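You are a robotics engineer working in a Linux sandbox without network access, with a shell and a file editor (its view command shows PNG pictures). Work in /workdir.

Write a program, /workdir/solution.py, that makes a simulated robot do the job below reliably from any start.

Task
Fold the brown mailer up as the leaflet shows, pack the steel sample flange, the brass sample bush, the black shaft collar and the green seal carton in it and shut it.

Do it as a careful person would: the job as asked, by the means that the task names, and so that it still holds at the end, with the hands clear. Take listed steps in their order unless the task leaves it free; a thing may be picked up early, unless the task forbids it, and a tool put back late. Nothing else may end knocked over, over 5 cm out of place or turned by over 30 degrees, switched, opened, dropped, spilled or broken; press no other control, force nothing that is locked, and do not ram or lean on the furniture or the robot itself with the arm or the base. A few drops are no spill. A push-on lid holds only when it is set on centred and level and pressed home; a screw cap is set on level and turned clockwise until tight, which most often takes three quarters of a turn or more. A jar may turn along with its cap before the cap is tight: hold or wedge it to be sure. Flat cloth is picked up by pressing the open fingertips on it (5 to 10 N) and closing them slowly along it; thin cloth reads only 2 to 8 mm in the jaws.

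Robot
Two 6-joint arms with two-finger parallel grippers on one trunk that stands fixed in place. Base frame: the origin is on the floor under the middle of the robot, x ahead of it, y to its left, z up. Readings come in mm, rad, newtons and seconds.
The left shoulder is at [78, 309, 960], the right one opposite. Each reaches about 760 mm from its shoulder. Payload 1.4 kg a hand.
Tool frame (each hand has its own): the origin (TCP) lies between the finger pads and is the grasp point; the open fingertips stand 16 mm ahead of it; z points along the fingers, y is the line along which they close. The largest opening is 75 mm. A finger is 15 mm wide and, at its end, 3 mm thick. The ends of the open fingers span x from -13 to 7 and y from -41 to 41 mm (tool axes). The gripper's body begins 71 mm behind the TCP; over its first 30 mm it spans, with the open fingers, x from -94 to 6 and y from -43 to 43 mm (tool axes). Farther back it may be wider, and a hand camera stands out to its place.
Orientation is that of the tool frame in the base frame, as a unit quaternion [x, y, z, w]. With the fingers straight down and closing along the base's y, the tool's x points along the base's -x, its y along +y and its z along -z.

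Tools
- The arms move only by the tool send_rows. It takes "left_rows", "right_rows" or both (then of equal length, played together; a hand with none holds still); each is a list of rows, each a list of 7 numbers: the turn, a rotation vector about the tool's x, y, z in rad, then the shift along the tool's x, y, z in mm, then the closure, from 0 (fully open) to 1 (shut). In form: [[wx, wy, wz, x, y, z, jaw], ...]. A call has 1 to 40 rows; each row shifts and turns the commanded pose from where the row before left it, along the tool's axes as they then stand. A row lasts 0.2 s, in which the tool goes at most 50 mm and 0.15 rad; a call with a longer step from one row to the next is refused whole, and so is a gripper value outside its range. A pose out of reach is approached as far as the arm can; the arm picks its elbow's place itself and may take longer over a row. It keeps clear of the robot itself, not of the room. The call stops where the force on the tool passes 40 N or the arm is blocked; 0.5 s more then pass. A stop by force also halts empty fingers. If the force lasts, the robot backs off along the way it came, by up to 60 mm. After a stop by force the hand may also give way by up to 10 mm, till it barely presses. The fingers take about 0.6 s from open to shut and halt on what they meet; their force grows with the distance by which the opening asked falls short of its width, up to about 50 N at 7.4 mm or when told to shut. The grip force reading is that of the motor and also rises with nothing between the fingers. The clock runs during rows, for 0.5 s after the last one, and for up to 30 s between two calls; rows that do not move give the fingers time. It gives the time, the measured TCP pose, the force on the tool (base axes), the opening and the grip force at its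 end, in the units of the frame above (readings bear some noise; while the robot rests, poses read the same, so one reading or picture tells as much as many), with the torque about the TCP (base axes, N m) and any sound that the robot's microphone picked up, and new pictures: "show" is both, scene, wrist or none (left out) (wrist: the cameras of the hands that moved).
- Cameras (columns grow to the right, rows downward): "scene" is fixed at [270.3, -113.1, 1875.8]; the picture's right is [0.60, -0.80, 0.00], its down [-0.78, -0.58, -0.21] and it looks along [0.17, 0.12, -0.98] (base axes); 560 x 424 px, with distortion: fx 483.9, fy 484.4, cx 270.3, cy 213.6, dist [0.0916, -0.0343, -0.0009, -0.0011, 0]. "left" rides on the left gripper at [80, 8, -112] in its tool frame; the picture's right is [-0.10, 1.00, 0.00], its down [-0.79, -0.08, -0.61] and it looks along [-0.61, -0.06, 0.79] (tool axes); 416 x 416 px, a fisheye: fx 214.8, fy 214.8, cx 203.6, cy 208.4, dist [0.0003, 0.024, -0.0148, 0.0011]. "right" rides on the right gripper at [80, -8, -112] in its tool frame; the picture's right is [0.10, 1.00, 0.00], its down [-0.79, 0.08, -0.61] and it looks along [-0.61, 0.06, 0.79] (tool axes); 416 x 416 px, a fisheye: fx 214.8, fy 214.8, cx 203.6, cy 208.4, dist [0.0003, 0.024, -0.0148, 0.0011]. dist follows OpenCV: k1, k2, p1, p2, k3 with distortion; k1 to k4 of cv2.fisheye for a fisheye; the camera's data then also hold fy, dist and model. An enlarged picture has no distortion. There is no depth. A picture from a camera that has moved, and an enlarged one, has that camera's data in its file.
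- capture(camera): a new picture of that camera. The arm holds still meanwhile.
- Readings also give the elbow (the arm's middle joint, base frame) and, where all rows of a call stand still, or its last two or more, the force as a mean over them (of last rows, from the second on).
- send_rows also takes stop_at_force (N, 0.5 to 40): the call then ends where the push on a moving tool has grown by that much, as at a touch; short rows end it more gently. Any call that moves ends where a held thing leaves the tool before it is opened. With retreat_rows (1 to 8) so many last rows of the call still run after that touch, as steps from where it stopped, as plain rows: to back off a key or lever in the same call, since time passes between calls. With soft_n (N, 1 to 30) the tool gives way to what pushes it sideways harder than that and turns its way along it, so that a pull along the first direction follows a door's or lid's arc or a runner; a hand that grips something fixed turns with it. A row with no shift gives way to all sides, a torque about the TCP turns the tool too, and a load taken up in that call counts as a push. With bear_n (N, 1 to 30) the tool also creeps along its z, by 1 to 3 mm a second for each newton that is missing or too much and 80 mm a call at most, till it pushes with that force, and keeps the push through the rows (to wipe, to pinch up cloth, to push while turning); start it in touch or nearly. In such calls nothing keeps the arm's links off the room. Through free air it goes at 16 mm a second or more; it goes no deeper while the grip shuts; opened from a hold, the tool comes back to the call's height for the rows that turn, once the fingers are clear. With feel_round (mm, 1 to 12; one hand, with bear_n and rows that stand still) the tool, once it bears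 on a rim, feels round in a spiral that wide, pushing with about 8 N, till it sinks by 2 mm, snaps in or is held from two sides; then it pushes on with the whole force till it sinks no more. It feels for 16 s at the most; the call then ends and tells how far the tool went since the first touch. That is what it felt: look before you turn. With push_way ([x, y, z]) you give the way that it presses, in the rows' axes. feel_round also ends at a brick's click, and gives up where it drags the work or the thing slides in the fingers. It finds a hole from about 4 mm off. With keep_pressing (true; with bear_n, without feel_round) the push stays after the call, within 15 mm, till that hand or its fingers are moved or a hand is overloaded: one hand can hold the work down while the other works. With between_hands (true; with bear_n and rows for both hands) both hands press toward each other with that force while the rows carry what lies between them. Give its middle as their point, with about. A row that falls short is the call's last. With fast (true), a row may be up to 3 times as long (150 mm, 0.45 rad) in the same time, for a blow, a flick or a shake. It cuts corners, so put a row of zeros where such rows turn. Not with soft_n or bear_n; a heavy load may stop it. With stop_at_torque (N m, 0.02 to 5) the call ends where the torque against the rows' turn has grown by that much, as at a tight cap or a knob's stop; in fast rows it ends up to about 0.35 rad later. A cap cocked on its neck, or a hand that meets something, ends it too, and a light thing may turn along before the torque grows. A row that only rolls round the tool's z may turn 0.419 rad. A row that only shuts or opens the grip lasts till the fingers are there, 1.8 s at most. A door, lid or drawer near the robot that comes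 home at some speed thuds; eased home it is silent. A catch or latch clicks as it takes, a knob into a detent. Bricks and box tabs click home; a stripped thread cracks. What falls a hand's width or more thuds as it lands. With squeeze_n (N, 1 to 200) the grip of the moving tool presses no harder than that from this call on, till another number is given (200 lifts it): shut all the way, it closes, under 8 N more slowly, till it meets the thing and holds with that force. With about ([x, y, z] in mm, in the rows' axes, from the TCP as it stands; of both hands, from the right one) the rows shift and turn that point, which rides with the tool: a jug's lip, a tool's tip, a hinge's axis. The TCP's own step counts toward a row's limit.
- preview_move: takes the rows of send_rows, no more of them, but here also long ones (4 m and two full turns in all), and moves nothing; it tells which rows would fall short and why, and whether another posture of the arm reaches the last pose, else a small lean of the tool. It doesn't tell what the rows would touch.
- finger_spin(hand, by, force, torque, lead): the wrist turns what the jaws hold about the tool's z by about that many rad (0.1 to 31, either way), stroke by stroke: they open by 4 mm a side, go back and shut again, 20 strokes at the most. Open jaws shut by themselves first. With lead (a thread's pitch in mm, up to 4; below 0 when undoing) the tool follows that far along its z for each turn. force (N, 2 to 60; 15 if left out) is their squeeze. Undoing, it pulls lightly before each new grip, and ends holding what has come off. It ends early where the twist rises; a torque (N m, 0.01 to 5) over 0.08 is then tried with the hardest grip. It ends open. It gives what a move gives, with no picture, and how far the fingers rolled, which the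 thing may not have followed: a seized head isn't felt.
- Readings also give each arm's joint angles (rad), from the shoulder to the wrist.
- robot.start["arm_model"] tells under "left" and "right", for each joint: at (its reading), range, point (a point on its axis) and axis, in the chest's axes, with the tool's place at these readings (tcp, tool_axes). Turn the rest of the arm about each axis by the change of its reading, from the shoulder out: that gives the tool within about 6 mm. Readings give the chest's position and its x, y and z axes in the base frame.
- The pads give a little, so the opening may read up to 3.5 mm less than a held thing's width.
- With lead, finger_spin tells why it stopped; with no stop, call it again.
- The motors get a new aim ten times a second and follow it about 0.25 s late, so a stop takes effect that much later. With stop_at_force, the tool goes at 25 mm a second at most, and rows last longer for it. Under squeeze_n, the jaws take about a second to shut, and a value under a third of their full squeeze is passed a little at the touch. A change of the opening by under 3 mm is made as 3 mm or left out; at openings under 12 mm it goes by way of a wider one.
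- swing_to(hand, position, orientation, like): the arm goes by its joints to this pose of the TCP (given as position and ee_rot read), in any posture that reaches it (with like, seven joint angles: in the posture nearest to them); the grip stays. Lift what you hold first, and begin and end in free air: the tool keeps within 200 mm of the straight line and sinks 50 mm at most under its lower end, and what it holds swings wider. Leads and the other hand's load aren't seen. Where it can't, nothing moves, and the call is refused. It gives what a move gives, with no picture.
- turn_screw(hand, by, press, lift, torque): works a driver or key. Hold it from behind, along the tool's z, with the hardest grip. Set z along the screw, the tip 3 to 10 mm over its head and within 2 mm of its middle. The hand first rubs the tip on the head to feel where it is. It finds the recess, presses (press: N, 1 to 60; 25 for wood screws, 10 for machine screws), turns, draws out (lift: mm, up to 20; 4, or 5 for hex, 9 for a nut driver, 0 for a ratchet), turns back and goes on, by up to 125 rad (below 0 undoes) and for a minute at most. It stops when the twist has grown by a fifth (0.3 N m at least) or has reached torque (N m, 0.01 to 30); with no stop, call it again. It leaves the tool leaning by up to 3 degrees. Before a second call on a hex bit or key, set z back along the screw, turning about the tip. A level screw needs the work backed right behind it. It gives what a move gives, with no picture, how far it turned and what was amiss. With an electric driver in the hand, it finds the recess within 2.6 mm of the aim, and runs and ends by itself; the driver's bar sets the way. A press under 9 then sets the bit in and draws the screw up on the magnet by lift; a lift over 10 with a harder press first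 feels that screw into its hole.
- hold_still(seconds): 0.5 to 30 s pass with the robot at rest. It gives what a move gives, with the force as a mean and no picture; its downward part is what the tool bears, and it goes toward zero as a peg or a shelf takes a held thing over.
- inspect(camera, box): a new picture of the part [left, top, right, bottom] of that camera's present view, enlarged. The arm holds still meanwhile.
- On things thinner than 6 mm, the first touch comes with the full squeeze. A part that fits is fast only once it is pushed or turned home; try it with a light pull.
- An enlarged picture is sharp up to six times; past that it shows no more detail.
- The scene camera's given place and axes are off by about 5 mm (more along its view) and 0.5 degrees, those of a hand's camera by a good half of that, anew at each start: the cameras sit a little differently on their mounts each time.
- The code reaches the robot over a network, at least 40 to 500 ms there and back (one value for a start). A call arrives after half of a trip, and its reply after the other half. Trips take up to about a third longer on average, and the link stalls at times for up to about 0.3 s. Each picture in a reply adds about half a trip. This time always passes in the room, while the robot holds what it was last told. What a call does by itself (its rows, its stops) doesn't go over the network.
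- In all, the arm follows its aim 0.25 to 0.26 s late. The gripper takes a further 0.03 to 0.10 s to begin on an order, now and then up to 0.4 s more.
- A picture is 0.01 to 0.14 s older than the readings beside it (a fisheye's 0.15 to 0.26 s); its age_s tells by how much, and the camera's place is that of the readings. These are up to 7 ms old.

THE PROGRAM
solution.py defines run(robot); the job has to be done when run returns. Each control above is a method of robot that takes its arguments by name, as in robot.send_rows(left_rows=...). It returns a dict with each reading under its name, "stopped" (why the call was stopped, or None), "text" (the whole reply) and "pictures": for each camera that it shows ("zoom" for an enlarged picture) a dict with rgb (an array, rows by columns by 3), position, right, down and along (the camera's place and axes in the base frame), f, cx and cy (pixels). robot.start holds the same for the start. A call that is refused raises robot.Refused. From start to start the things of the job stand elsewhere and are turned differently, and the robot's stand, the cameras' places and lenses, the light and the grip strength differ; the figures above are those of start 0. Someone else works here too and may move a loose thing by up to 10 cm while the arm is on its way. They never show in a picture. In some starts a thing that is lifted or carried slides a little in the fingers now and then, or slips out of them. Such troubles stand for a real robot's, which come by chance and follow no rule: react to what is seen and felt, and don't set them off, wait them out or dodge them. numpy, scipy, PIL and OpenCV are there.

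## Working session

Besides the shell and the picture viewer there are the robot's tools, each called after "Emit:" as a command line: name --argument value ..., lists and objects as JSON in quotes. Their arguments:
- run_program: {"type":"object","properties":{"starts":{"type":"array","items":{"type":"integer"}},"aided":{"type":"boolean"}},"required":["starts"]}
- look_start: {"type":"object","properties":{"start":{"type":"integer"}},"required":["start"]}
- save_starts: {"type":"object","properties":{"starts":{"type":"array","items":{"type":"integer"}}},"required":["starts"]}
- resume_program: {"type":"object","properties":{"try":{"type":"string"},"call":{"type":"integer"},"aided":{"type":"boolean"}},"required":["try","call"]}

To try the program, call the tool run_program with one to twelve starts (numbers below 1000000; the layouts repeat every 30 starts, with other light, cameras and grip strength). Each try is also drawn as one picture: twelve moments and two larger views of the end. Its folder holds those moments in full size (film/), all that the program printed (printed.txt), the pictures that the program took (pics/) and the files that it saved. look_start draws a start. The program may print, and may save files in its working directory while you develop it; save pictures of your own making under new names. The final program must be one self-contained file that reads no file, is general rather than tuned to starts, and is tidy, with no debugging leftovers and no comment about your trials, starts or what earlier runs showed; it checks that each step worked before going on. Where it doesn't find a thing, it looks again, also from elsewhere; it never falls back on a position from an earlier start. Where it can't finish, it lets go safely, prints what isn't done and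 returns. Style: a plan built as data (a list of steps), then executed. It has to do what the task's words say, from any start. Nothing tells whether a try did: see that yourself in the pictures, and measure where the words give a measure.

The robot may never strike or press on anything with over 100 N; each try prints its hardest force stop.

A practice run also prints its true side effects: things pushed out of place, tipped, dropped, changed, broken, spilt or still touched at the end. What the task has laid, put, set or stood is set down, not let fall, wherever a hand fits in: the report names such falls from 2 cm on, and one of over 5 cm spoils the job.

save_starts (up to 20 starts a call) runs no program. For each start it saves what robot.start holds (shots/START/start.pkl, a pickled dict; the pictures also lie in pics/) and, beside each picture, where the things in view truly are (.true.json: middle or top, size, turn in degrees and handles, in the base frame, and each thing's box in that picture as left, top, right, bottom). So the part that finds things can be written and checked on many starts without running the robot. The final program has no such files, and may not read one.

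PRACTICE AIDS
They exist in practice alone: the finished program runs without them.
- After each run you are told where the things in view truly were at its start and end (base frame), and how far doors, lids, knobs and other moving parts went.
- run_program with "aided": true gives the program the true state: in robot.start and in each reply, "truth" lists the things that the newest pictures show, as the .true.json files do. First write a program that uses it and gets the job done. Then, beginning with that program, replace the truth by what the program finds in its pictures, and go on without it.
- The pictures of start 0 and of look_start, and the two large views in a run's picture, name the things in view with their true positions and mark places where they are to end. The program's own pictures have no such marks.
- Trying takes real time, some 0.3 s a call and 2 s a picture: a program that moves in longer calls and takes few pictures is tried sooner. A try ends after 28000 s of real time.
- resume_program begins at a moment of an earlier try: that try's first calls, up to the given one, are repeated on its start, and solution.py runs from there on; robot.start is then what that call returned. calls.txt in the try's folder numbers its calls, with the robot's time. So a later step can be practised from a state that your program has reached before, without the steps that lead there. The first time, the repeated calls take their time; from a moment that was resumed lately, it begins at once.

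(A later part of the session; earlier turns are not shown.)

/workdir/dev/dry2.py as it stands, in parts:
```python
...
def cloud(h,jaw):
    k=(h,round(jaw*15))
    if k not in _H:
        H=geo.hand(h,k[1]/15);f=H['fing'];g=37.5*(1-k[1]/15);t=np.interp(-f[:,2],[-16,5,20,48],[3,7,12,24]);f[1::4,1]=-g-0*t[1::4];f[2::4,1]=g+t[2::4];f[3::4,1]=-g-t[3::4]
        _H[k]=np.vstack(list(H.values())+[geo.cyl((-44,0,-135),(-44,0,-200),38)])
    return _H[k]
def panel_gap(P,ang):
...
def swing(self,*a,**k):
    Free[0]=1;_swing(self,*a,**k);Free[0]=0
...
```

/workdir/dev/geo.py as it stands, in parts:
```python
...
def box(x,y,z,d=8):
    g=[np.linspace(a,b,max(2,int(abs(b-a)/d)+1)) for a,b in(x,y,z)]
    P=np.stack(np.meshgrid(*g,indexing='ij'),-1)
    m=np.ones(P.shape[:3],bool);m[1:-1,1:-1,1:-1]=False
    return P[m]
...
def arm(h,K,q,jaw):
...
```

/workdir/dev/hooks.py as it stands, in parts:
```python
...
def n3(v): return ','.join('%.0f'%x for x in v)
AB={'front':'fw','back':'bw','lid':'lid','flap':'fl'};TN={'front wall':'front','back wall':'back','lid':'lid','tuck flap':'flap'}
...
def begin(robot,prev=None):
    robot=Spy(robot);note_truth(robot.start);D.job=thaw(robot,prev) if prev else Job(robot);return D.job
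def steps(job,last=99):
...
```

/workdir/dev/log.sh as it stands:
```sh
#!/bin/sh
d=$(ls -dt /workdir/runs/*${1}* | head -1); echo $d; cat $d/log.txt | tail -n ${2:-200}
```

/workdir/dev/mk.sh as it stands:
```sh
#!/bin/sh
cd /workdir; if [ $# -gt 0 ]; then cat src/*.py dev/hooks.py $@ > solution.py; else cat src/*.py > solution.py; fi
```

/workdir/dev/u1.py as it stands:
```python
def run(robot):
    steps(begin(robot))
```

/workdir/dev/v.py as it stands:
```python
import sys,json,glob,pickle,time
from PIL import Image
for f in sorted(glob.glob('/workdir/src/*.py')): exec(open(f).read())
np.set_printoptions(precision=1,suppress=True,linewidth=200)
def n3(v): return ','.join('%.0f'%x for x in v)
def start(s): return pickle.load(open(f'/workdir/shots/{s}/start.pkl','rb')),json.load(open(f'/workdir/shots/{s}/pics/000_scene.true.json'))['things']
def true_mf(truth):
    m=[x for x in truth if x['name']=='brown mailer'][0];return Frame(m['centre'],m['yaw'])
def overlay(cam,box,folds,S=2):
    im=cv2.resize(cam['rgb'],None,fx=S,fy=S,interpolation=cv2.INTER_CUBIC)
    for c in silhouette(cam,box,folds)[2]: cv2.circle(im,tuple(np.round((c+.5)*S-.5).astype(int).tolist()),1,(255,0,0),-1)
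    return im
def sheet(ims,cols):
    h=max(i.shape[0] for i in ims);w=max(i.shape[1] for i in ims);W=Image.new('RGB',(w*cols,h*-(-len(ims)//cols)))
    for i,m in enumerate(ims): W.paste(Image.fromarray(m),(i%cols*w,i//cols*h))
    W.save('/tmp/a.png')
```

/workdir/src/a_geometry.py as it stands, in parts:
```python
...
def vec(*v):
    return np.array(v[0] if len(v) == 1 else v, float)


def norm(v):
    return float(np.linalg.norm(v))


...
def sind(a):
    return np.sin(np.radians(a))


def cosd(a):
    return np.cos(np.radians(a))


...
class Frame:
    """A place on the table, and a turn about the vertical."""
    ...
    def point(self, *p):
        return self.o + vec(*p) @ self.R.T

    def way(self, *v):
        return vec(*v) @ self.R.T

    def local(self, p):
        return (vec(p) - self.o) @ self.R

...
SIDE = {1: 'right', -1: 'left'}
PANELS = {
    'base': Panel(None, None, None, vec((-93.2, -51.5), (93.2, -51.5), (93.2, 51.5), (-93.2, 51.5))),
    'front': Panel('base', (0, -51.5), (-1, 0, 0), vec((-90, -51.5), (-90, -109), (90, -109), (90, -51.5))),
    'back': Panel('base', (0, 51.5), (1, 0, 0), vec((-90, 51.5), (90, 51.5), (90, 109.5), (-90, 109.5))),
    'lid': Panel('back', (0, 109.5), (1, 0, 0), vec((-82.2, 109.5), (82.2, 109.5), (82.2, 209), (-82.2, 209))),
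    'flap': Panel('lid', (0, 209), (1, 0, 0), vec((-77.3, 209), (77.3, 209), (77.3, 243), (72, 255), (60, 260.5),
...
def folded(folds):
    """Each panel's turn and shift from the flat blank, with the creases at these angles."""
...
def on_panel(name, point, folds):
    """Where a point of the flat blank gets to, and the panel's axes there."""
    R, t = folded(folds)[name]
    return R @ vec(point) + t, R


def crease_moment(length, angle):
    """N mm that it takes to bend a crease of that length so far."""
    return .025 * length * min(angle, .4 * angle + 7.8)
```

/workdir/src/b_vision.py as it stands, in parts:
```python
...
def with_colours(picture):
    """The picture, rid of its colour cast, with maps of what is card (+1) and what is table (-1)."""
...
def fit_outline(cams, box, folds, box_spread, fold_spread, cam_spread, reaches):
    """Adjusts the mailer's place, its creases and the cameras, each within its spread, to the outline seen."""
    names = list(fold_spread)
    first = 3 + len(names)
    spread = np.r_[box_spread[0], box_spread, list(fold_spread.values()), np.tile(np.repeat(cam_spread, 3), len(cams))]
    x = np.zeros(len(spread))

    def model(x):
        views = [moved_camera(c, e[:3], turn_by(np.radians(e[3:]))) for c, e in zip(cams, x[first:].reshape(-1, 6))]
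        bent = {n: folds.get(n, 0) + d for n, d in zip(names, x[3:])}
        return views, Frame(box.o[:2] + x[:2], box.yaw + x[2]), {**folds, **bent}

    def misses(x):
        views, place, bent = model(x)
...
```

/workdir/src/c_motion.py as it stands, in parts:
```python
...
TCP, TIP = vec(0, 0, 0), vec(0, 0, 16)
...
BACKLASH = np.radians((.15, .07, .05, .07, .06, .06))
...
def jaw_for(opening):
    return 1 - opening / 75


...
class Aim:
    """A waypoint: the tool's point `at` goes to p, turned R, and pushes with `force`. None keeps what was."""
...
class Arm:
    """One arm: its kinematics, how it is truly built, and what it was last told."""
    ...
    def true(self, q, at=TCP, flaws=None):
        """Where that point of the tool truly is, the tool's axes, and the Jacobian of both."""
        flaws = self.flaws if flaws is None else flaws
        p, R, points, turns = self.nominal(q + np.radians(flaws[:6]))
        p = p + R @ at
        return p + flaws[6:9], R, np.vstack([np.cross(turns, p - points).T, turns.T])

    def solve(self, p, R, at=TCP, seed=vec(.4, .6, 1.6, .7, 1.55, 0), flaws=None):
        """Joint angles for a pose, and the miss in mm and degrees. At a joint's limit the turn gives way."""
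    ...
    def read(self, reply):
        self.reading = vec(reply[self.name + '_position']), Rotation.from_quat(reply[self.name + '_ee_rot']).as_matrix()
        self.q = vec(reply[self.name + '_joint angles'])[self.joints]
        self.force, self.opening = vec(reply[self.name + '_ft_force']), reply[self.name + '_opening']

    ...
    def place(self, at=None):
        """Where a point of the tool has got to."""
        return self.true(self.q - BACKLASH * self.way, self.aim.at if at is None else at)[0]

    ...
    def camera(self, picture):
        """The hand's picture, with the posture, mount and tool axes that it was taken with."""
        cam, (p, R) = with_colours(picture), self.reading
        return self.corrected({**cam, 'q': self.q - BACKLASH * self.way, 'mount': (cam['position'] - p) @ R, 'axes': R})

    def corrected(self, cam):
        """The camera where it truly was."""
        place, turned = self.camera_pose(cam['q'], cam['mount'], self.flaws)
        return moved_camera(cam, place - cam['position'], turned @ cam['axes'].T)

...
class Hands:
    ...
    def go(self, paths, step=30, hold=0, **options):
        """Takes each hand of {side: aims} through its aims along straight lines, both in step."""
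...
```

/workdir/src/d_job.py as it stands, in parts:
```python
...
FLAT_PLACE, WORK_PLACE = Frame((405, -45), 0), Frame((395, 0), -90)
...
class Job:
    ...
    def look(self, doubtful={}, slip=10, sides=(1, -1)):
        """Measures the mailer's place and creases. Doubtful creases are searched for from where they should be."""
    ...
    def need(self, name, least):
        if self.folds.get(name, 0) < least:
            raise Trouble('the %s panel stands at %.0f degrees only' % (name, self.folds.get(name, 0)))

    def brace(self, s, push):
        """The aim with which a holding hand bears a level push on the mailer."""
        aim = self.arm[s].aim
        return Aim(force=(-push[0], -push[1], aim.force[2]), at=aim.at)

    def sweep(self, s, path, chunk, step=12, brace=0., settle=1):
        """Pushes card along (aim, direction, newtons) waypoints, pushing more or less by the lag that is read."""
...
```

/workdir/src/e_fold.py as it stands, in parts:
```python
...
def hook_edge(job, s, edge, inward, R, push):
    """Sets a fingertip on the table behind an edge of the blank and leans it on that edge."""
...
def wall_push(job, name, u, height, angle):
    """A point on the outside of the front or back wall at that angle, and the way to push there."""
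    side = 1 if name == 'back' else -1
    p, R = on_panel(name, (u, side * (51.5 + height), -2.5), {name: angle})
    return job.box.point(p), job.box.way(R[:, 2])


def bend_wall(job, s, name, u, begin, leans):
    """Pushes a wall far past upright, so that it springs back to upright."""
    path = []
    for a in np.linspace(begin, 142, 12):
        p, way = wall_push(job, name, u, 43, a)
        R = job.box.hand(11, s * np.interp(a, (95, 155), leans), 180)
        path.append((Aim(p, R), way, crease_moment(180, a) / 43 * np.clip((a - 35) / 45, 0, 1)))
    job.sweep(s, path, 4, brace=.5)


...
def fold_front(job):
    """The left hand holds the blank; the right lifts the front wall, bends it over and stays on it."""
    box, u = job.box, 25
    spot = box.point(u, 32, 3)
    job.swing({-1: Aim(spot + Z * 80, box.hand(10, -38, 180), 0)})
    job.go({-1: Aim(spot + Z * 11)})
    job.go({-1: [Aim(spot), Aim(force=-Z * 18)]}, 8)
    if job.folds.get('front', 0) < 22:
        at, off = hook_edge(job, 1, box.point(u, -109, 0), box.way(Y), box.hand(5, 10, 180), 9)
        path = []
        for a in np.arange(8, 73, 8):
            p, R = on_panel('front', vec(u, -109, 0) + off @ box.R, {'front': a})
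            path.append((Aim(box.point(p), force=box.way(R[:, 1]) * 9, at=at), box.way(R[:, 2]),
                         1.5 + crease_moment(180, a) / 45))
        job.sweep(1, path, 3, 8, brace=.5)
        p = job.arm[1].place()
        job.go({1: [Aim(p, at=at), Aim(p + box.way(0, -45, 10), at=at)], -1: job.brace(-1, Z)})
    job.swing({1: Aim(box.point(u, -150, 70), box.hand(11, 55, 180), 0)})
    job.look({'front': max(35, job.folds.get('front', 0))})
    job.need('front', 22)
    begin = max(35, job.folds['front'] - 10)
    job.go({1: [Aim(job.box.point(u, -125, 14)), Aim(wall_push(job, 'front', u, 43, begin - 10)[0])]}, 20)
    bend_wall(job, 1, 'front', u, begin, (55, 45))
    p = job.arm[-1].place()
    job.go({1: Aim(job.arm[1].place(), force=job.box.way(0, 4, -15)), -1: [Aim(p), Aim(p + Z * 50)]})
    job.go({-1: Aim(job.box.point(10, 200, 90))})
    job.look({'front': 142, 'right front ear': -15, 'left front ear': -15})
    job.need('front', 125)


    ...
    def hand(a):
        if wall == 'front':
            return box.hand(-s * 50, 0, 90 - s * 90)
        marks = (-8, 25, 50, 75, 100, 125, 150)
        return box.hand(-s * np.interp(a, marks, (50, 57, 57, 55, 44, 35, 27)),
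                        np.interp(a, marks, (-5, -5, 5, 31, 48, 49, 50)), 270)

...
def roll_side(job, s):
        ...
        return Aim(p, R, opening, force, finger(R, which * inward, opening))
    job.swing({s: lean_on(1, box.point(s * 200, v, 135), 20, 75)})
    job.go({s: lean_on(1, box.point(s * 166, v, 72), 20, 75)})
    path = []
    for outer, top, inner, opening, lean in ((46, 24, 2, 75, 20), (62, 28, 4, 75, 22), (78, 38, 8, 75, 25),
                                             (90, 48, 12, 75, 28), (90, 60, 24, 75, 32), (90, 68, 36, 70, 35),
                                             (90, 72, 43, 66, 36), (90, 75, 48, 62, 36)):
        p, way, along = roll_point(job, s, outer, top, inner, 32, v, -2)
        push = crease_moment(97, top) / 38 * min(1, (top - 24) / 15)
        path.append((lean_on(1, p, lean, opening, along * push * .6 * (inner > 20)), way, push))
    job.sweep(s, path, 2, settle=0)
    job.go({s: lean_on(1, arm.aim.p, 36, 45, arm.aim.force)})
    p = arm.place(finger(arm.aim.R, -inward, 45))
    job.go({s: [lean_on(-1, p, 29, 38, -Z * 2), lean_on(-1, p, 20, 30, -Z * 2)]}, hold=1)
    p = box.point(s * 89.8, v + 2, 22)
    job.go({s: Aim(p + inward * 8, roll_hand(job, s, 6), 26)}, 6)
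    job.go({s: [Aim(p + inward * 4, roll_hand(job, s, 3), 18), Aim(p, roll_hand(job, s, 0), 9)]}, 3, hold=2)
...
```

```bash
cd /workdir
python3 - <<'E'
p='src/e_fold.py';s=open(p).read()
a=s.index("    if job.folds.get('front', 0) < 22:");b=s.index("    p = job.arm[-1].place()\n    job.go({1: Aim(job.arm[1].place(), force=job.box.way(0, 4, -15))")
s=s[:a]+'''    if job.folds.get('front', 0) < 15:
        at, off = hook_edge(job, 1, box.point(u, -109, 0), box.way(Y), box.hand(5, 10, 180), 11)
        path = []
        for a in np.arange(8, 65, 8):
            p, R = on_panel('front', vec(u, -109, 0) + off @ box.R, {'front': a})
            path.append((Aim(box.point(p), force=box.way(R[:, 1]) * 11, at=at), box.way(R[:, 2]),
                         1.5 + crease_moment(180, a) / 45))
        job.sweep(1, path, 8, 8, brace=.5, settle=0)
        p = job.arm[1].place()
        job.go({1: [Aim(p, at=at), Aim(p + box.way(0, -45, 10), at=at)], -1: job.brace(-1, Z)})
    job.swing({1: Aim(box.point(u, -150, 60), box.hand(11, 55, 180), 0)})
    job.go({1: Aim(box.point(u, -128, 12))})
    job.go({1: [Aim(box.point(u, -118, 4)), Aim(box.point(u, -104, 4))]
            + [Aim(wall_push(job, 'front', u, 43, a)[0], force=box.way(0, 1.5, 1)) for a in (18, 30, 45, 60)]}, 8)
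    job.look({'front': 55})
    job.need('front', 35)
    bend_wall(job, 1, 'front', u, 65, (55, 45))
'''+s[b:]
open(p,'w').write(s)
E
cat > dev/u2.py <<'E'
def run(robot):
    steps(begin(robot,'044'))
E
python3 dev/dry2.py dev/u1.py 14 | sed -n 8,14p; sh dev/mk.sh dev/u2.py
```

```text
== c1 t0 3 bring the blank to the work place
== c1 t0 4 fold the front wall up
== c1 t0 5 fold the back wall up
== c1 t0 6 turn the mailer
  l run:2/turn_mailer:146 g162 h99 t74 x186..386 j0.74 l0  
== c1 t0 7 fold the right ears in
  ~r fold_ears:195/fold_ear:181 g170 h99 t35 x249..435 j0.45 l0  
```

Emit:
resume_program --try "044_start14" --call 67 --aided true

```text
start 14: the program ran to its end; ended at 197 s after 14 calls; force stops 0; side effects: sample box is still touched; sample box front is still touched; picture: runs/045_start14/film.png
truly, at the start (base frame, mm): brown mailer middle [414.0, -15.0, 721.0], turned -84.0 degrees; steel sample flange middle [363.0, 288.0, 729.0], turned -167.0 degrees; brown mailer inside top [418.0, -15.0, 723.0], turned -84.0 degrees; brass sample bush middle [500.0, 265.0, 730.0], turned 93.0 degrees; black shaft collar middle [505.0, -233.0, 729.0], turned 64.0 degrees; green seal carton middle [566.0, -346.0, 729.0], turned -19.0 degrees; brown mailer left front ear middle [324.0, 89.0, 721.0], turned to -0.0 degrees (shut 90.0, open 0.0); brown mailer left outer wall middle [402.0, 107.0, 721.0], turned to -0.0 degrees (shut 90.0, open 0.0); brown mailer left wall top middle [398.0, 139.0, 721.0], turned to -0.0 degrees (shut 90.0, open 0.0); brown mailer left inner wall middle [395.0, 170.0, 721.0], turned to -0.0 degrees (shut 90.0, open 0.0); brown mailer front wall middle [334.0, -23.0, 721.0], turned to 0.0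 degrees (shut 90.0, open 0.0); brown mailer left back ear middle [481.0, 105.0, 721.0], turned to 0.0 degrees (shut 90.0, open 0.0); brown mailer back wall middle [494.0, -7.0, 721.0], turned to -0.0 degrees (shut 90.0, open 0.0); brown mailer right front ear middle [347.0, -135.0, 721.0], turned to -0.0 degrees (shut 90.0, open 0.0); brown mailer left lid wing middle [563.0, 104.0, 721.0], turned to 0.0 degrees (shut 90.0, open 0.0); brown mailer right outer wall middle [427.0, -137.0, 721.0], turned to -0.0 degrees (shut 90.0, open 0.0)
truly, at the end (base frame, mm): brown mailer middle [416.0, -41.0, 721.0], turned -2.0 degrees; steel sample flange middle [363.0, 288.0, 729.0], turned -167.0 degrees; brown mailer inside top [417.0, -37.0, 723.0], turned -2.0 degrees; brass sample bush middle [500.0, 265.0, 730.0], turned 93.0 degrees; black shaft collar middle [513.0, -240.0, 729.0], turned 55.0 degrees; green seal carton middle [566.0, -346.0, 729.0], turned -19.0 degrees; brown mailer front wall middle [413.0, -114.0, 740.0], turned to 40.0 degrees (shut 90.0, open 0.0); brown mailer back wall middle [420.0, 40.0, 722.0], turned to 0.2 degrees (shut 90.0, open 0.0); brown mailer right front ear middle [526.0, -118.0, 739.0], turned to 0.1 degrees (shut 90.0, open 0.0); brown mailer right back ear middle [532.0, 33.0, 722.0], turned to 0.4 degrees (shut 90.0, open 0.0); brown mailer right outer wall middle [539.0, -46.0, 722.0], turned to 0.1 degrees (shut 90.0, open 0.0); brown mailer lid middle [423.0, 118.0, 722.0], turned to 0.0 degrees (shut 90.0, open 0.0); brown mailer left back ear middle [307.0, 43.0, 722.0], turned to 0.5 degrees (shut 90.0, open 0.0); brown mailer left front ear middle [301.0, -109.0, 739.0], turned to 0.2 degrees (shut 90.0, open 0.0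); brown mailer right wall top middle [571.0, -47.0, 722.0], turned to -0.0 degrees (shut 90.0, open 0.0); brown mailer right lid wing middle [526.0, 114.0, 722.0], turned to 0.4 degrees (shut 90.0, open 0.0)
truly, parts that move: brown mailer left front ear turns from 90 (shut) to 0 (open) degrees: -0 at the start, -0 to 0.2 on the way, 0.2 at the end; brown mailer left outer wall turns from 90 (shut) to 0 (open) degrees: -0 at the start, -0 to 0.1 on the way, 0 at the end; brown mailer left wall top turns from 90 (shut) to 0 (open) degrees: -0 at the start, -0 to -0 on the way, -0 at the end; brown mailer left inner wall turns from 90 (shut) to 0 (open) degrees: -0 at the start, -0 to -0 on the way, -0 at the end; brown mailer front wall turns from 90 (shut) to 0 (open) degrees: 0 at the start, 0 to 40 on the way, 40 at the end; brown mailer left back ear turns from 90 (shut) to 0 (open) degrees: 0 at the start, 0 to 0.5 on the way, 0.5 at the end; brown mailer back wall turns from 90 (shut) to 0 (open) degrees: -0 at the start, -0 to 0.2 on the way, 0.2 at the end; brown mailer right front ear turns from 90 (shut) to 0 (open) degrees: -0 at the start, -0 to 0.1 on the way, 0.1 at the end
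```

```bash
cd /workdir && sh dev/log.sh
```

```text
/workdir/runs/045_start14
resumed at 165.1 167.1 step 4
== c67 t167 4 fold the front wall up
c68 L 23,30,86 e-2,-2,3 F-1,1,1 @416,-41,-2,0
c69 L 21,30,15 e-4,-2,1 F-1,1,1
c70 L 21,33,0 e-4,1,-3 F-1,0,18
c71 R 24,-117,68 e-1,-1,-2 F0,0,0
c72 R 26,-116,12 e1,0,-2 F1,0,0
c73 R 25,-117,-1 e0,-1,-1 F-1,0,7
c74 R 24,-105,-1 e-1,2,0 F-1,-13,4 L 20,32,0 e-5,-0,-3 F-2,7,18
c75 R 24,-94,32 e-1,-18,-17 F-1,-11,2 L 20,32,0 e-5,-0,-3 F-2,6,18 fw=35
c76 R 21,-140,39 e-3,-1,-3 F2,1,-1 L 20,33,-1 e-5,1,-4 F1,2,20 fw=12
c77 R 25,-151,57 e-0,-1,-3 F1,0,1
c78 R 22,-129,9 e-3,-1,-3 F1,-1,1
c79 R 23,-90,27 e-2,-13,-10 F-2,-6,-0 fw=40
   look c81 err -1,3,-0.1 fw 33(40)
TROUBLE the front panel stands at 33 degrees only
== c81 t196 trouble
```

```bash
cd /workdir && cat > /tmp/t.py <<'E'
exec(open('dev/v.py').read())
S=pickle.load(open('runs/045_start14/states.pkl','rb'));st=pickle.loads(S[max(S)]);arms=st[0];W0=Frame(st[7][0],st[7][1],0)
A={}
for s,d in arms.items():
    a=A[s]=Arm.__new__(Arm);a.__dict__.update(d)
for run in ('044','045'):
  L=pickle.load(open(f'runs/{run}_start14/looks.pkl','rb'))
  for c,cams,before,doubt,ang,tb,res in L:
    T=Frame(W0.point(tb[0],tb[1],0),tb[2]+W0.yaw);print(run,c,T.o,T.yaw,res)
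    for s,cam in zip((1,-1),cams):
        cam=A[s].corrected({**with_colours(cam)})
        f=fit_outline([cam],T,ang,(.01,.01),{},(10,3),(14,9,5,3,3));print(s,f.change[3:].round(2).tolist(),f.edges)
        if s==-1 and c>70:
            q=cam['q'];tau=A[s].true(q,TIP)[2][:3].T@vec(0,0,-18)/1000;print('tau',tau)
            c2=A[s].corrected({**cam,'q':q-np.radians((.1,.1,.15,.3,.3,.3))*tau})
            f=fit_outline([c2],T,ang,(.01,.01),{},(10,3),(14,9,5,3,3));print(' flex',f.change[3:].round(2).tolist(),f.edges)
sheet([overlay(c,Frame(*res[:2]),res[2]) for c in map(with_colours,cams)],2)
E
python3 /tmp/t.py
```

```text
044 67 [400.5 -44.4 720. ] -2.6054862363452713 (array([401.1, -43.9, 720. ]), np.float64(-2.60604570946363), {})
1 [-1.17, 0.33, 2.09, -0.24, 0.06, 0.01] 274
-1 [-0.22, -1.48, 1.23, 0.13, 0.03, 0.03] 243
044 81 [400.5 -44.4 720. ] -2.6054862363452713 (array([400. , -42.5, 720. ]), np.float64(-2.7650774155242384), {'front': np.float64(6.378970051713709)})
1 [0.83, 0.82, 2.04, 0.16, 0.14, 0.18] 129
-1 [2.1, -1.2, 2.27, -0.79, 0.31, -0.15] 94
tau [ 0.   8.3  4.4  1.   1.8 -0.5]
 flex [-3.08, 1.73, -4.9, 0.44, 1.62, -0.04] 95
045 81 [400.5 -44.4 720. ] -2.6054862363452713 (array([399.6, -41.8, 720. ]), np.float64(-2.696125852916788), {'front': np.float64(32.985128226076334)})
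1 [0.63, -2.26, 1.77, -0.07, 0.34, 0.11] 101
-1 [2.34, -2.21, 3.21, -0.78, 0.15, 0.21] 78
tau [ 0.   8.3  4.3  1.   1.8 -0.5]
 flex [-2.83, 0.7, -3.9, 0.46, 1.46, 0.33] 77
```

View /tmp/a.png

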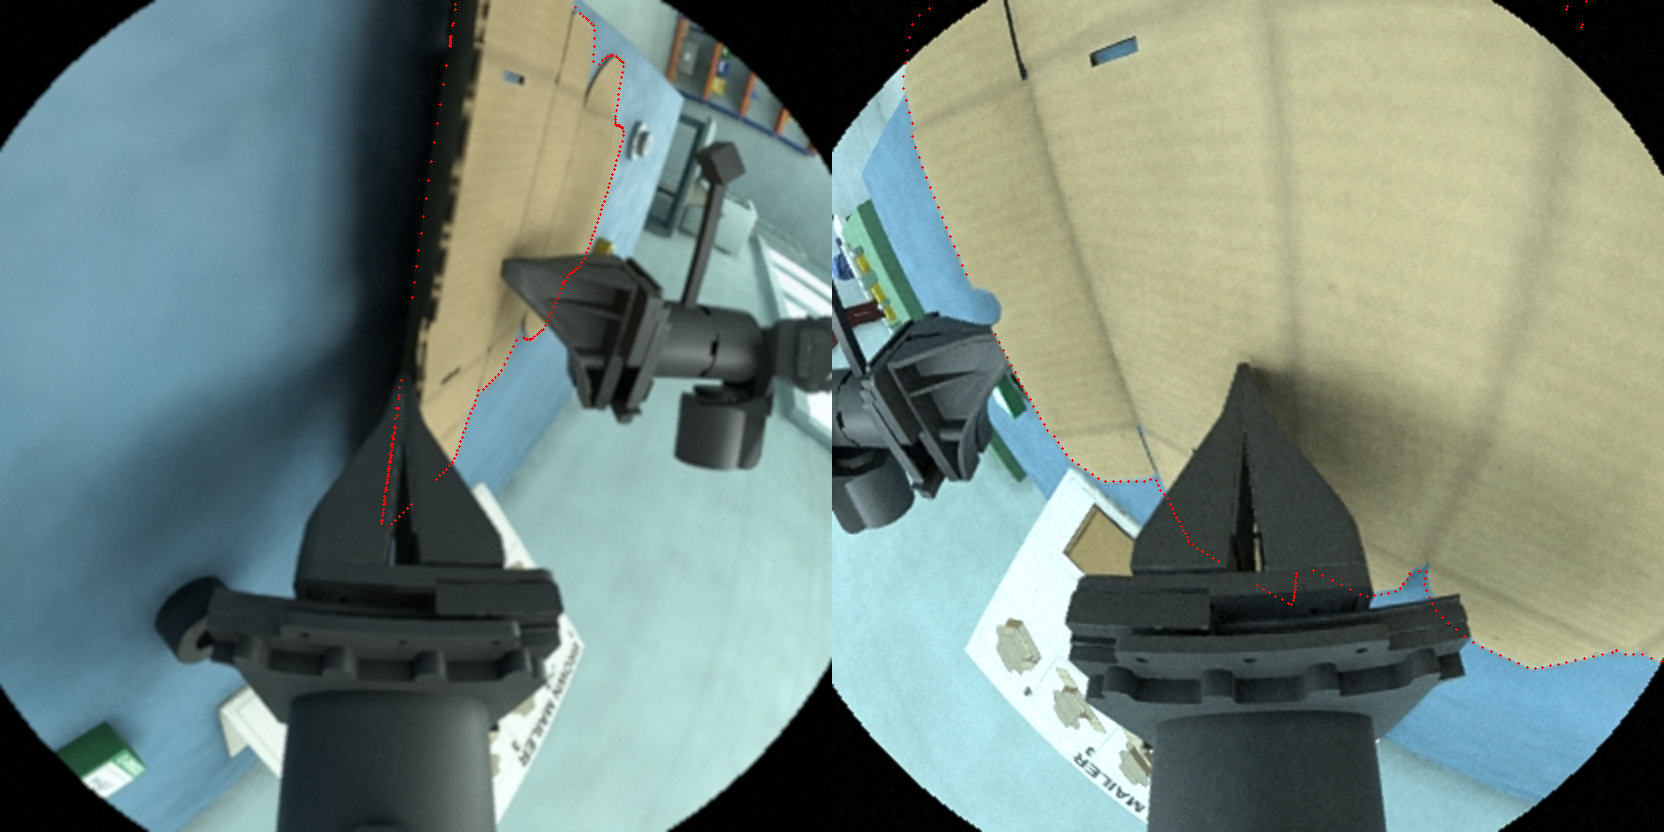

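```bash
cd /workdir
python3 - <<'E'
p='src/a_geometry.py';s=open(p).read()
s=s.replace("return .025 * length * min(angle, .4 * angle + 7.8)","return length * np.clip(angle / 13, 0, 1) * (1.1 + .003 * angle)")
open(p,'w').write(s)
p='src/b_vision.py';s=open(p).read()
s=s.replace("""    spread = np.r_[box_spread[0], box_spread, list(fold_spread.values()), np.tile(np.repeat(cam_spread, 3), len(cams))]
""","""    loads = [1 + cam.get('load', 0) / 8 for cam in cams]
    spread = np.r_[box_spread[0], box_spread, list(fold_spread.values()), np.outer(loads, np.repeat(cam_spread, 3)).ravel()]
""")
open(p,'w').write(s)
p='src/c_motion.py';s=open(p).read()
s=s.replace("""        return self.corrected({**cam, 'q': self.q - BACKLASH * self.way, 'mount': (cam['position'] - p) @ R, 'axes': R})""",
"""        return self.corrected({**cam, 'q': self.q - BACKLASH * self.way, 'mount': (cam['position'] - p) @ R, 'axes': R,
                               'load': norm(self.aim.force)})""")
open(p,'w').write(s)
p='src/e_fold.py';s=open(p).read()
s=s.replace('''def bend_wall(job, s, name, u, begin, leans):
    """Pushes a wall far past upright, so that it springs back to upright."""
    path = []
    for a in np.linspace(begin, 142, 12):
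        p, way = wall_push(job, name, u, 43, a)
        R = job.box.hand(11, s * np.interp(a, (95, 155), leans), 180)
        path.append((Aim(p, R), way, crease_moment(180, a) / 43 * np.clip((a - 35) / 45, 0, 1)))
''','''def bend_wall(job, s, name, u, rest, leans):
    """Pushes a wall from the angle at which it rests far past upright, so that it springs back to upright."""
    path = []
    for a in np.linspace(rest, 142, 12):
        p, way = wall_push(job, name, u, 43, a)
        R = job.box.hand(11, s * np.interp(a, (95, 155), leans), 180)
        path.append((Aim(p, R), way, crease_moment(180, a) / 45 * np.clip((a - rest + 8) / (13 + .7 * rest), 0, 1)))
''')
s=s.replace('''                         1.5 + crease_moment(180, a) / 45))''','''                         crease_moment(180, a) / 43))''')
s=s.replace('''    job.go({1: [Aim(box.point(u, -118, 4)), Aim(box.point(u, -104, 4))]
            + [Aim(wall_push(job, 'front', u, 43, a)[0], force=box.way(0, 1.5, 1)) for a in (18, 30, 45, 60)]}, 8)
    job.look({'front': 55})
    job.need('front', 35)
    bend_wall(job, 1, 'front', u, 65, (55, 45))
''','''    job.go({1: [Aim(box.point(u, -118, 4)), Aim(box.point(u, -103, 4))]}, 8)
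    bend_wall(job, 1, 'front', u, 18, (55, 45))
''')
s=s.replace("push = crease_moment(97, top) / 38 * min(1, (top - 24) / 15)","push = crease_moment(97, top) / 52 * min(1, (top - 24) / 24)")
open(p,'w').write(s)
E
python3 dev/dry2.py dev/u1.py 14 | sed -n 8,14p; sh dev/mk.sh dev/u2.py
```

```text
== c1 t0 3 bring the blank to the work place
== c1 t0 4 fold the front wall up
== c1 t0 5 fold the back wall up
== c1 t0 6 turn the mailer
  l run:2/turn_mailer:143 g162 h99 t74 x186..386 j0.74 l0  
== c1 t0 7 fold the right ears in
  ~r fold_ears:192/fold_ear:178 g170 h99 t35 x249..435 j0.45 l0  
```

Emit:
resume_program --try "044_start14" --call 67 --aided true

```text
start 14: the program ran to its end; ended at 333 s after 72 calls; force stops 0; side effects: sample box front is still touched; picture: runs/046_start14/film.png
truly, at the start (base frame, mm): brown mailer middle [414.0, -15.0, 721.0], turned -84.0 degrees; steel sample flange middle [363.0, 288.0, 729.0], turned -167.0 degrees; brown mailer inside top [418.0, -15.0, 723.0], turned -84.0 degrees; brass sample bush middle [500.0, 265.0, 730.0], turned 93.0 degrees; black shaft collar middle [505.0, -233.0, 729.0], turned 64.0 degrees; green seal carton middle [566.0, -346.0, 729.0], turned -19.0 degrees; brown mailer left front ear middle [324.0, 89.0, 721.0], turned to -0.0 degrees (shut 90.0, open 0.0); brown mailer left outer wall middle [402.0, 107.0, 721.0], turned to -0.0 degrees (shut 90.0, open 0.0); brown mailer left wall top middle [398.0, 139.0, 721.0], turned to -0.0 degrees (shut 90.0, open 0.0); brown mailer left inner wall middle [395.0, 170.0, 721.0], turned to -0.0 degrees (shut 90.0, open 0.0); brown mailer front wall middle [334.0, -23.0, 721.0], turned to 0.0 degrees (shut 90.0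, open 0.0); brown mailer left back ear middle [481.0, 105.0, 721.0], turned to 0.0 degrees (shut 90.0, open 0.0); brown mailer back wall middle [494.0, -7.0, 721.0], turned to -0.0 degrees (shut 90.0, open 0.0); brown mailer right front ear middle [347.0, -135.0, 721.0], turned to -0.0 degrees (shut 90.0, open 0.0); brown mailer left lid wing middle [563.0, 104.0, 721.0], turned to 0.0 degrees (shut 90.0, open 0.0); brown mailer right outer wall middle [427.0, -137.0, 721.0], turned to -0.0 degrees (shut 90.0, open 0.0)
truly, at the end (base frame, mm): brown mailer middle [411.0, 16.0, 722.0], turned -88.0 degrees; brown mailer inside top [415.0, 16.0, 723.0], turned -88.0 degrees; brass sample bush middle [500.0, 265.0, 730.0], turned 93.0 degrees; black shaft collar middle [513.0, -240.0, 729.0], turned 55.0 degrees; green seal carton middle [566.0, -346.0, 729.0], turned -19.0 degrees; brown mailer front wall middle [359.0, 15.0, 750.0], turned to 90.3 degrees (shut 90.0, open 0.0); brown mailer left front ear middle [355.0, 127.0, 749.0], turned to -1.2 degrees (shut 90.0, open 0.0); brown mailer left outer wall middle [407.0, 139.0, 722.0], turned to 0.2 degrees (shut 90.0, open 0.0); brown mailer back wall middle [464.0, 18.0, 751.0], turned to 86.3 degrees (shut 90.0, open 0.0); brown mailer right lid wing middle [474.0, -85.0, 829.0], turned to -0.7 degrees (shut 90.0, open 0.0); brown mailer left wall top middle [406.0, 171.0, 722.0], turned to -0.1 degrees (shut 90.0, open 0.0); brown mailer left back ear middle [465.0, 130.0, 749.0], turned to -10.2 degrees (shut 90.0, open 0.0); brown mailer lid middle [471.0, 18.0, 829.0], turned to -2.0 degrees (shut 90.0, open 0.0); brown mailer left lid wing middle [468.0, 121.0, 829.0], turned to 0.5 degrees (shut 90.0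, open 0.0); brown mailer left inner wall middle [405.0, 202.0, 722.0], turned to -0.0 degrees (shut 90.0, open 0.0); brown mailer right front ear middle [384.0, -82.0, 749.0], turned to 70.9 degrees (shut 90.0, open 0.0)
truly, parts that move: brown mailer left front ear turns from 90 (shut) to 0 (open) degrees: -0 at the start, -10 to 0.2 on the way, -1.2 at the end; brown mailer left outer wall turns from 90 (shut) to 0 (open) degrees: -0 at the start, -0 to 0.2 on the way, 0.2 at the end; brown mailer left wall top turns from 90 (shut) to 0 (open) degrees: -0 at the start, -0.1 to -0 on the way, -0.1 at the end; brown mailer left inner wall turns from 90 (shut) to 0 (open) degrees: -0 at the start, -0 to -0 on the way, -0 at the end; brown mailer front wall turns from 90 (shut) to 0 (open) degrees: 0 at the start, 0 to 141.2 on the way, 90.3 at the end; brown mailer left back ear turns from 90 (shut) to 0 (open) degrees: 0 at the start, -23.4 to 0.5 on the way, -10.2 at the end; brown mailer back wall turns from 90 (shut) to 0 (open) degrees: -0 at the start, -0 to 146.2 on the way, 86.3 at the end; brown mailer right front ear turns from 90 (shut) to 0 (open) degrees: -0 at the start, -10 to 138.6 on the way, 70.9 at the end
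```

```bash
cd /workdir && sh dev/log.sh
```

```text
/workdir/runs/046_start14
resumed at 165.1 167.1 step 4
== c67 t167 4 fold the front wall up
c68 L 23,30,84 e-2,-2,1 F-2,1,0 @416,-41,-2,0
c69 L 22,30,15 e-3,-2,1 F-0,0,-0
c70 L 20,34,-1 e-5,2,-4 F-1,2,19
c71 R 23,-118,67 e-2,-2,-3 F-2,-0,1
c72 R 25,-116,11 e-0,0,-3 F-1,-0,1
c73 R 25,-117,-1 e-0,-1,-1 F-1,0,7
c74 R 23,-105,-1 e-1,2,0 F-1,-12,4 L 19,31,0 e-6,-1,-3 F-2,7,19
c75 R 22,-29,41 e-2,47,-8 F1,0,0 L 20,32,1 e-5,-0,-2 F1,6,19 fw=9
c76 R 20,-75,47 e-1,-1,-4 F0,1,-1 L 20,33,0 e-5,1,-3 F-1,3,18
c77 R 24,-151,57 e-1,-1,-3 F-0,-0,1
c78 R 19,-129,7 e-6,-1,-5 F-3,1,2
c79 R 22,-106,1 e-3,-3,-3 F2,-1,-1
c80 R 23,-84,36 e-2,-4,2 F1,-7,-1 L 20,32,0 e-5,0,-3 F1,2,18 fw=50
c81 R 22,-44,46 e-3,5,2 F1,-3,-0 L 20,32,-0 e-5,0,-3 F-1,4,20 fw=102
c82 R 24,-22,30 e-1,-3,-0 F-4,-4,7 L 19,32,-1 e-6,0,-4 F1,2,20 lfe=-2 fw=136 rfe=-2
c83 R 21,-25,22 e-2,-3,-8 F1,-1,9 L 16,30,52 e-3,-3,2 F0,1,-2 lfe=-8 fw=140 rfe=-8
c84 L 6,203,89 e-4,3,-1 F-0,-1,-2
   look c86 err 0,-0,-0.0 fw 141(140) rfe -9(-8) lfe -9(-8)
== c86 t204 5 fold the back wall up
c87 L 8,267,71 e-2,-1,1 F-2,0,0
c88 L 7,266,14 e-3,-1,-0 F1,0,1
c89 L 6,266,-1 e-4,-2,-1 F-2,1,4
c90 L 5,257,-1 e-1,1,0 F2,7,0 R 22,-26,20 e-2,-4,-9 F1,-2,10
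c91 L 4,238,81 e-1,-2,0 F-0,7,1 R 22,-26,20 e-2,-5,-9 F2,-2,11 bw=12 lid=14 fl=5
c92 L 4,204,123 e-1,-9,-4 F0,3,0 R 22,-27,20 e-2,-5,-9 F-0,-2,11 lfe=-10 rfe=-10 lid=36
c93 L 3,275,132 e-1,1,-1 F4,0,-0 bw=-0 lid=9 fl=1
c94 L 9,301,70 e-1,1,-0 F-3,-2,1
   look c96 err -1,-2,0.4 bw -0(-0) lid 10(9) fl 0(1)
c97 L 9,227,10 e-1,1,-0 F2,1,-2 lid=17
c98 L 7,151,147 e-3,1,-1 F1,0,-1 R 22,-31,15 e-4,-12,-14 F-0,-1,13 bw=28 lid=36 @416,-42,-2,3
c99 R 22,-32,14 e-4,-13,-16 F0,-1,9 lfe=-7 bw=88 rfe=-7 @416,-42,-2,0
c100 L 7,128,28 e-3,-2,2 F1,0,1 bw=39 lid=17
c101 L 5,63,46 e-5,-7,5 F-1,3,-2 R 21,-35,12 e-4,-16,-17 F1,-3,12 bw=77 @416,-42,-2,2
c102 L 6,40,45 e-4,-3,2 F1,4,-1 R 22,-35,12 e-4,-16,-17 F1,-2,9 bw=107 @416,-42,-2,0
c103 L 5,22,33 e-5,3,3 F-3,6,6 R 21,-35,12 e-4,-16,-18 F1,-3,9 bw=134 lid=3
c104 L 5,22,32 e-5,3,2 F-3,7,7 R 21,-35,12 e-4,-16,-18 F2,-4,10
c105 L 4,21,27 e-6,4,-0 F-0,8,18 lbe=-8 bw=141 rbe=-8 lid=-7
c107 L 8,184,84 e-2,-1,-1 F0,-0,0 lbe=-23 bw=86 lid=-1
c108 R 26,-186,86 e1,-1,1 F-1,1,-0 lfe=-1 fw=84 lbe=-10 bw=83 rfe=-1 @416,-19,0,0
   look c111 err 0,1,0.1 fw 90(84) bw 84(83) lid -2(-1)
== c111 t271 6 turn the mailer
c113 L -112,-56,134 e-2,-1,4 F-2,4,-1 op30
c114 L -78,-56,80 e-2,-2,1 F-2,-1,1 op30
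c115 L -54,-54,38 e-1,-2,3 F-1,-0,1 op30
c116 L -52,-57,39 e1,-4,3 F0,0,2 op2 fw=88 @416,-21,0,0
c117 L -57,73,38 e3,-1,2 F-1,1,0 op2 @414,6,-89,0
   look c120 err 0,-1,-0.2
== c120 t295 7 fold the right ears in
c121 L -52,-55,35 e1,-2,-0 F-0,-0,13 op2
   look c123 err -2,1,-0.1 fw 88(88)
c124 R 169,82,69 e1,0,-1 F-1,-3,1
c125 R 115,80,16 e1,2,-4 F1,3,-1
c126 R 115,47,25 e-0,4,-0 F1,4,-2 bw=97 rbe=21
c127 R 112,53,34 e18,26,6 F8,3,-1 @412,6,-90,0
c128 R 106,74,37 e38,37,17 F11,-1,2 rw=5 @418,21,-84,0
c129 R 128,16,49 e2,-1,-1 F-1,1,-2 bw=86 rbe=11 rw=-1 @411,17,-88,0
c130 R 173,-76,73 e2,-1,-0 F-1,0,-1
c131 R 119,-72,20 e2,-1,-3 F1,-1,1
c132 R 115,-39,22 e1,-2,-2 F1,-1,2 rfe=31
c133 R 92,-24,22 e-1,-1,-2 F3,-2,3 rfe=82
c134 R 70,-37,14 e1,-3,-4 F0,2,-1 rfe=139
c135 R 128,-13,44 e2,-0,-2 F-1,-0,-2 rfe=71
c136 R 128,-13,126 e2,1,-4 F-1,-1,-1
   look c139 err -1,0,-0.1 rfe 78(71) bw 86(86) rbe 13(11)
TROUBLE the right back ear panel stands at 13 degrees only
== c139 t332 trouble
```

```bash
cd /workdir && cat > dev/gaps.py <<'E'
# helpers for static clearance studies: exec after setting sys.argv
import sys;sys.argv=sys.argv[:1]
__name__='x'
exec(open('/workdir/dev/dry2.py').read())
START=pickle.load(open('/workdir/shots/14/start.pkl','rb'));ARM={s:Arm(n,START) for s,n in SIDE.items()};BOX=WORK_PLACE
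def gaps(s,p,R,opening,folds,at=TIP,box=None,zmax=4):
    box=box or BOX;c=cloud(SIDE[s],jaw_for(opening));c=c[c[:,2]<zmax];P=box.local(p+(c-at)@R.T);g=panel_gap(P,folds);g['table']=P[:,2].min();return g
def margin(s,p,R,at=TIP):
    q,e,l=ARM[s].solve(p,R,at);return np.minimum(q-ARM[s].range[:,0],ARM[s].range[:,1]-q).min()-e/10-l/10,q
def show(g,lim=12): return ' '.join('%s:%.0f'%(AB.get(k,k),v) for k,v in sorted(g.items(),key=lambda x:x[1]) if v<lim)
E
cat > /tmp/t.py <<'E'
exec(open('/workdir/dev/gaps.py').read())
s=1;name='right back ear'
marks = (-8, 25, 50, 75, 100, 125, 150)
def hand(a): return BOX.hand(-s * np.interp(a, marks, (50, 57, 57, 55, 44, 35, 27)),np.interp(a, marks, (-5, -5, 5, 31, 48, 49, 50)), 270)
for bw in (72,85,97):
  for a in (-8,10,25,40,55,70,85,100,125,148):
    f={'back':bw,'lid':-2,'front':88,name:a}
    p=BOX.point(on_panel(name,(118,51.5+np.interp(a,(90,148),(22,16)),-3.5),f)[0])
    print(bw,a,n3(BOX.local(p)),show(gaps(s,p,hand(a),0,f)),'j%.2f'%margin(s,p,hand(a))[0])
E
python3 /tmp/t.py
```

```text
72 -8 117,67,20 rbe:-1 rw:7 j0.66
72 10 118,58,22 rbe:-1 j0.60
72 25 117,51,25 rbe:-1 j0.54
72 40 115,45,27 rbe:1 j0.55
72 55 110,39,29 rbe:4 j0.58
72 70 104,35,30 rbe:6 rw:11 j0.68
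72 85 97,32,31 rbe:7 j0.74
72 100 90,31,30 rbe:8 j0.58
72 125 78,33,27 rbe:10 j0.59
72 148 69,38,23 rbe:10 j0.64
85 -8 117,62,23 rbe:-1 rw:7 j0.66
85 10 118,53,23 rbe:-1 j0.60
85 25 117,46,24 rbe:1 j0.54
85 40 115,39,25 rbe:3 j0.55
85 55 110,33,25 rbe:5 rw:11 j0.58
85 70 104,29,26 rbe:6 rw:8 j0.68
85 85 97,26,26 rw:2 rbe:7 j0.71
85 100 90,25,25 rbe:8 j0.56
85 125 78,27,22 rbe:7 j0.57
85 148 69,34,19 rbe:6 rw:10 j0.63
97 -8 117,58,24 rbe:-1 j0.66
97 10 118,49,23 rbe:0 j0.60
97 25 117,42,22 rbe:3 j0.54
97 40 115,35,22 rbe:5 j0.55
97 55 110,29,21 rbe:7 rw:10 j0.58
97 70 104,24,20 rw:5 rbe:7 j0.68
97 85 97,22,20 rw:-1 rbe:7 j0.70
97 100 90,21,19 rw:-1 rbe:8 j0.52
97 125 78,24,17 rw:-1 rbe:5 lid:5 rfe:9 fw:11 j0.56
97 148 69,31,15 rw:-1 lid:-1 rbe:2 fw:8 rfe:8 j0.62
```

```bash
cd /workdir && cat > /tmp/t.py <<'E'
exec(open('/workdir/dev/gaps.py').read())
import itertools,time
from scipy.ndimage import distance_transform_edt
s=1;name='right back ear'
c=cloud('right',1.);c=c[c[:,2]<2];c=c[np.r_[0:len(c):3]]-TIP
# distance fields
lo=vec(-20,-130,-10);cell=3.;shape=(110,100,90)
def field(f,skip=()):
    occ=np.zeros(shape,bool)
    for n,(R,t) in folded(f).items():
        if n in skip: continue
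        o=PANELS[n].outline;g=np.stack(np.meshgrid(np.arange(o[:,0].min(),o[:,0].max()+.1,1.5),np.arange(o[:,1].min(),o[:,1].max()+.1,1.5)),-1).reshape(-1,2)
        g=g[[cv2.pointPolygonTest(o.astype(np.float32),tuple(map(float,x)),False)>=0 for x in g]]
        i=np.round((np.c_[g,np.full(len(g),1.5)]@R.T+t-lo)/cell).astype(int);i=i[((i>=0)&(i<shape)).all(1)];occ[tuple(i.T)]=1
    occ[:,:,:4]=1
    return distance_transform_edt(~occ)*cell-1.5
def gap(F,P):
    i=np.clip(np.round((P-lo)/cell).astype(int),0,np.array(shape)-1);return F[i[...,0],i[...,1],i[...,2]].min(-1)
O=[(l,d,cam) for l in range(25,75,8) for d in range(-90,31,15) for cam in range(100,400,20)]
def Rof(l,d,cam):  # body leans toward bearing d
    z=-vec(sind(l)*cosd(d),sind(l)*sind(d),cosd(l));return Frame((0,0),0).hand(np.degrees(np.arctan2(z[0],-z[2])),np.degrees(np.arctan2(z[1],-z[2])),cam)
RS=vec([Rof(*o) for o in O]);C=np.einsum('nij,kj->nki',RS,c).astype(np.float32)
out={}
for fe in (-5,72):
  A=(-8,15,35,55,75,95,120,148);G=[]
  for a in A:
    g=np.full(len(O),99.)
    for bw,al in ((98 if a<100 else 90,a),(94 if a<120 else 88,max(-8,a-22)),(72,a)):
        f={'back':bw,'lid':-1,'front':88,name:al,'right front ear':fe}
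        p=on_panel(name,(118,51.5+np.interp(a,(90,148),(22,18)),-3.5),f)[0]
        g=np.minimum(g,gap(field(f,(name,)),C+p.astype(np.float32)))
        R,t=folded(f)[name];Q=(C+p-t)@R;near=(Q[...,0]>90)&(Q[...,0]<137)&(Q[...,1]>54)&(Q[...,1]<107)&(Q[...,1]<106-(Q[...,0]-112.5)*.58)
        g=np.minimum(g,np.where(near,np.abs(Q[...,2]-1.5),99).min(-1)+9)
    m=vec([margin(1,BOX.point(p),BOX.R@RS[i])[0] if g[i]>4 else 0 for i in range(len(O))]);g[m<.25]=-9;G.append(g)
    print(fe,a,[(O[i],round(g[i])) for i in np.argsort(-g)[:5]],flush=True)
  out[fe]=G
pickle.dump((O,RS,A,out),open('/tmp/ear.pkl','wb'))
D_=np.degrees(np.arccos(np.clip((np.einsum('nij,mij->nm',RS,RS)-1)/2,-1,1)))
for fe,G in out.items():
    cost=[np.exp(-np.minimum(g,16)/4)*100 for g in G];acc=cost[0];back=[]
    for k in cost[1:]:
        T=acc[:,None]+(D_/15)**2+1000*(D_>30);back.append(T.argmin(0));acc=T.min(0)+k
    i=acc.argmin();P=[i]
    for b in back[::-1]: P.append(b[P[-1]])
    print(fe,[(a,O[i],round(g[i])) for a,i,g in zip(A,P[::-1],G)])
E
time python3 /tmp/t.py
```

```text
-5 -8 [((33, 30, 180), 10), ((41, 30, 180), 10), ((33, 30, 200), 10), ((33, -15, 180), 9), ((33, 0, 200), 9)]
-5 15 [((41, 30, 180), 10), ((41, 0, 200), 10), ((41, 0, 180), 10), ((33, 30, 200), 10), ((57, 15, 300), 10)]
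-5 35 [((57, 0, 280), 11), ((65, 15, 300), 10), ((41, 30, 180), 10), ((41, 15, 180), 10), ((41, 0, 180), 10)]
-5 55 [((57, -15, 260), 12), ((57, -15, 280), 11), ((41, 30, 180), 10), ((33, 0, 180), 10), ((57, -30, 240), 10)]
-5 75 [((57, -30, 240), 13), ((57, -45, 240), 9), ((57, -30, 260), 9), ((57, -60, 240), 9), ((49, -45, 220), 9)]
-5 95 [((57, -45, 240), 9), ((49, -45, 220), 8), ((65, -45, 260), 8), ((57, -45, 220), 8), ((57, -30, 240), 7)]
-5 120 [((57, -45, 240), 11), ((49, -75, 280), 9), ((49, -75, 260), 9), ((33, -45, 360), 9), ((49, -90, 260), 8)]
-5 148 [((49, -90, 260), 8), ((57, -60, 260), 4), ((49, -45, 220), 4), ((49, -75, 260), 4), ((41, -45, 360), 4)]
72 -8 [((33, 30, 180), 10), ((41, 30, 180), 10), ((33, 30, 200), 10), ((33, -15, 180), 9), ((33, 0, 200), 9)]
72 15 [((41, 30, 180), 10), ((41, 0, 200), 10), ((41, 0, 180), 10), ((33, 30, 200), 10), ((57, 15, 300), 10)]
72 35 [((57, 0, 280), 11), ((65, 15, 300), 10), ((41, 30, 180), 10), ((41, 15, 180), 10), ((41, 0, 180), 10)]
72 55 [((57, -15, 260), 12), ((57, -15, 280), 11), ((41, 30, 180), 10), ((33, 0, 180), 10), ((57, -30, 240), 10)]
72 75 [((57, -30, 240), 13), ((57, -45, 240), 9), ((57, -30, 260), 9), ((49, -45, 220), 9), ((57, -45, 220), 9)]
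72 95 [((57, -30, 240), 7), ((65, -30, 260), 4), ((49, -30, 220), 4), ((73, 15, 200), -9), ((73, 15, 220), -9)]
72 120 [((25, -60, 360), 8), ((25, -75, 360), 8), ((25, -90, 360), 7), ((25, -60, 380), 5), ((57, -30, 240), 5)]
72 148 [((25, -90, 360), 4), ((25, -75, 360), 4), ((73, 15, 200), -9), ((73, 15, 220), -9), ((73, 15, 240), -9)]
-5 [(-8, (57, 0, 280), 9), (15, (57, 0, 280), 9), (35, (57, 0, 280), 11), (55, (57, -15, 260), 12), (75, (57, -30, 240), 13), (95, (57, -45, 240), 9), (120, (57, -60, 260), 8), (148, (49, -90, 260), 8)]
72 [(-8, (57, 0, 280), 9), (15, (57, 0, 280), 9), (35, (57, 0, 280), 11), (55, (57, -15, 260), 12), (75, (57, -30, 240), 13), (95, (57, -30, 240), 7), (120, (57, -30, 240), 5), (148, (57, -30, 240), -9)]
real	0m19.821s
user	0m18.846s
sys	0m1.105s
```

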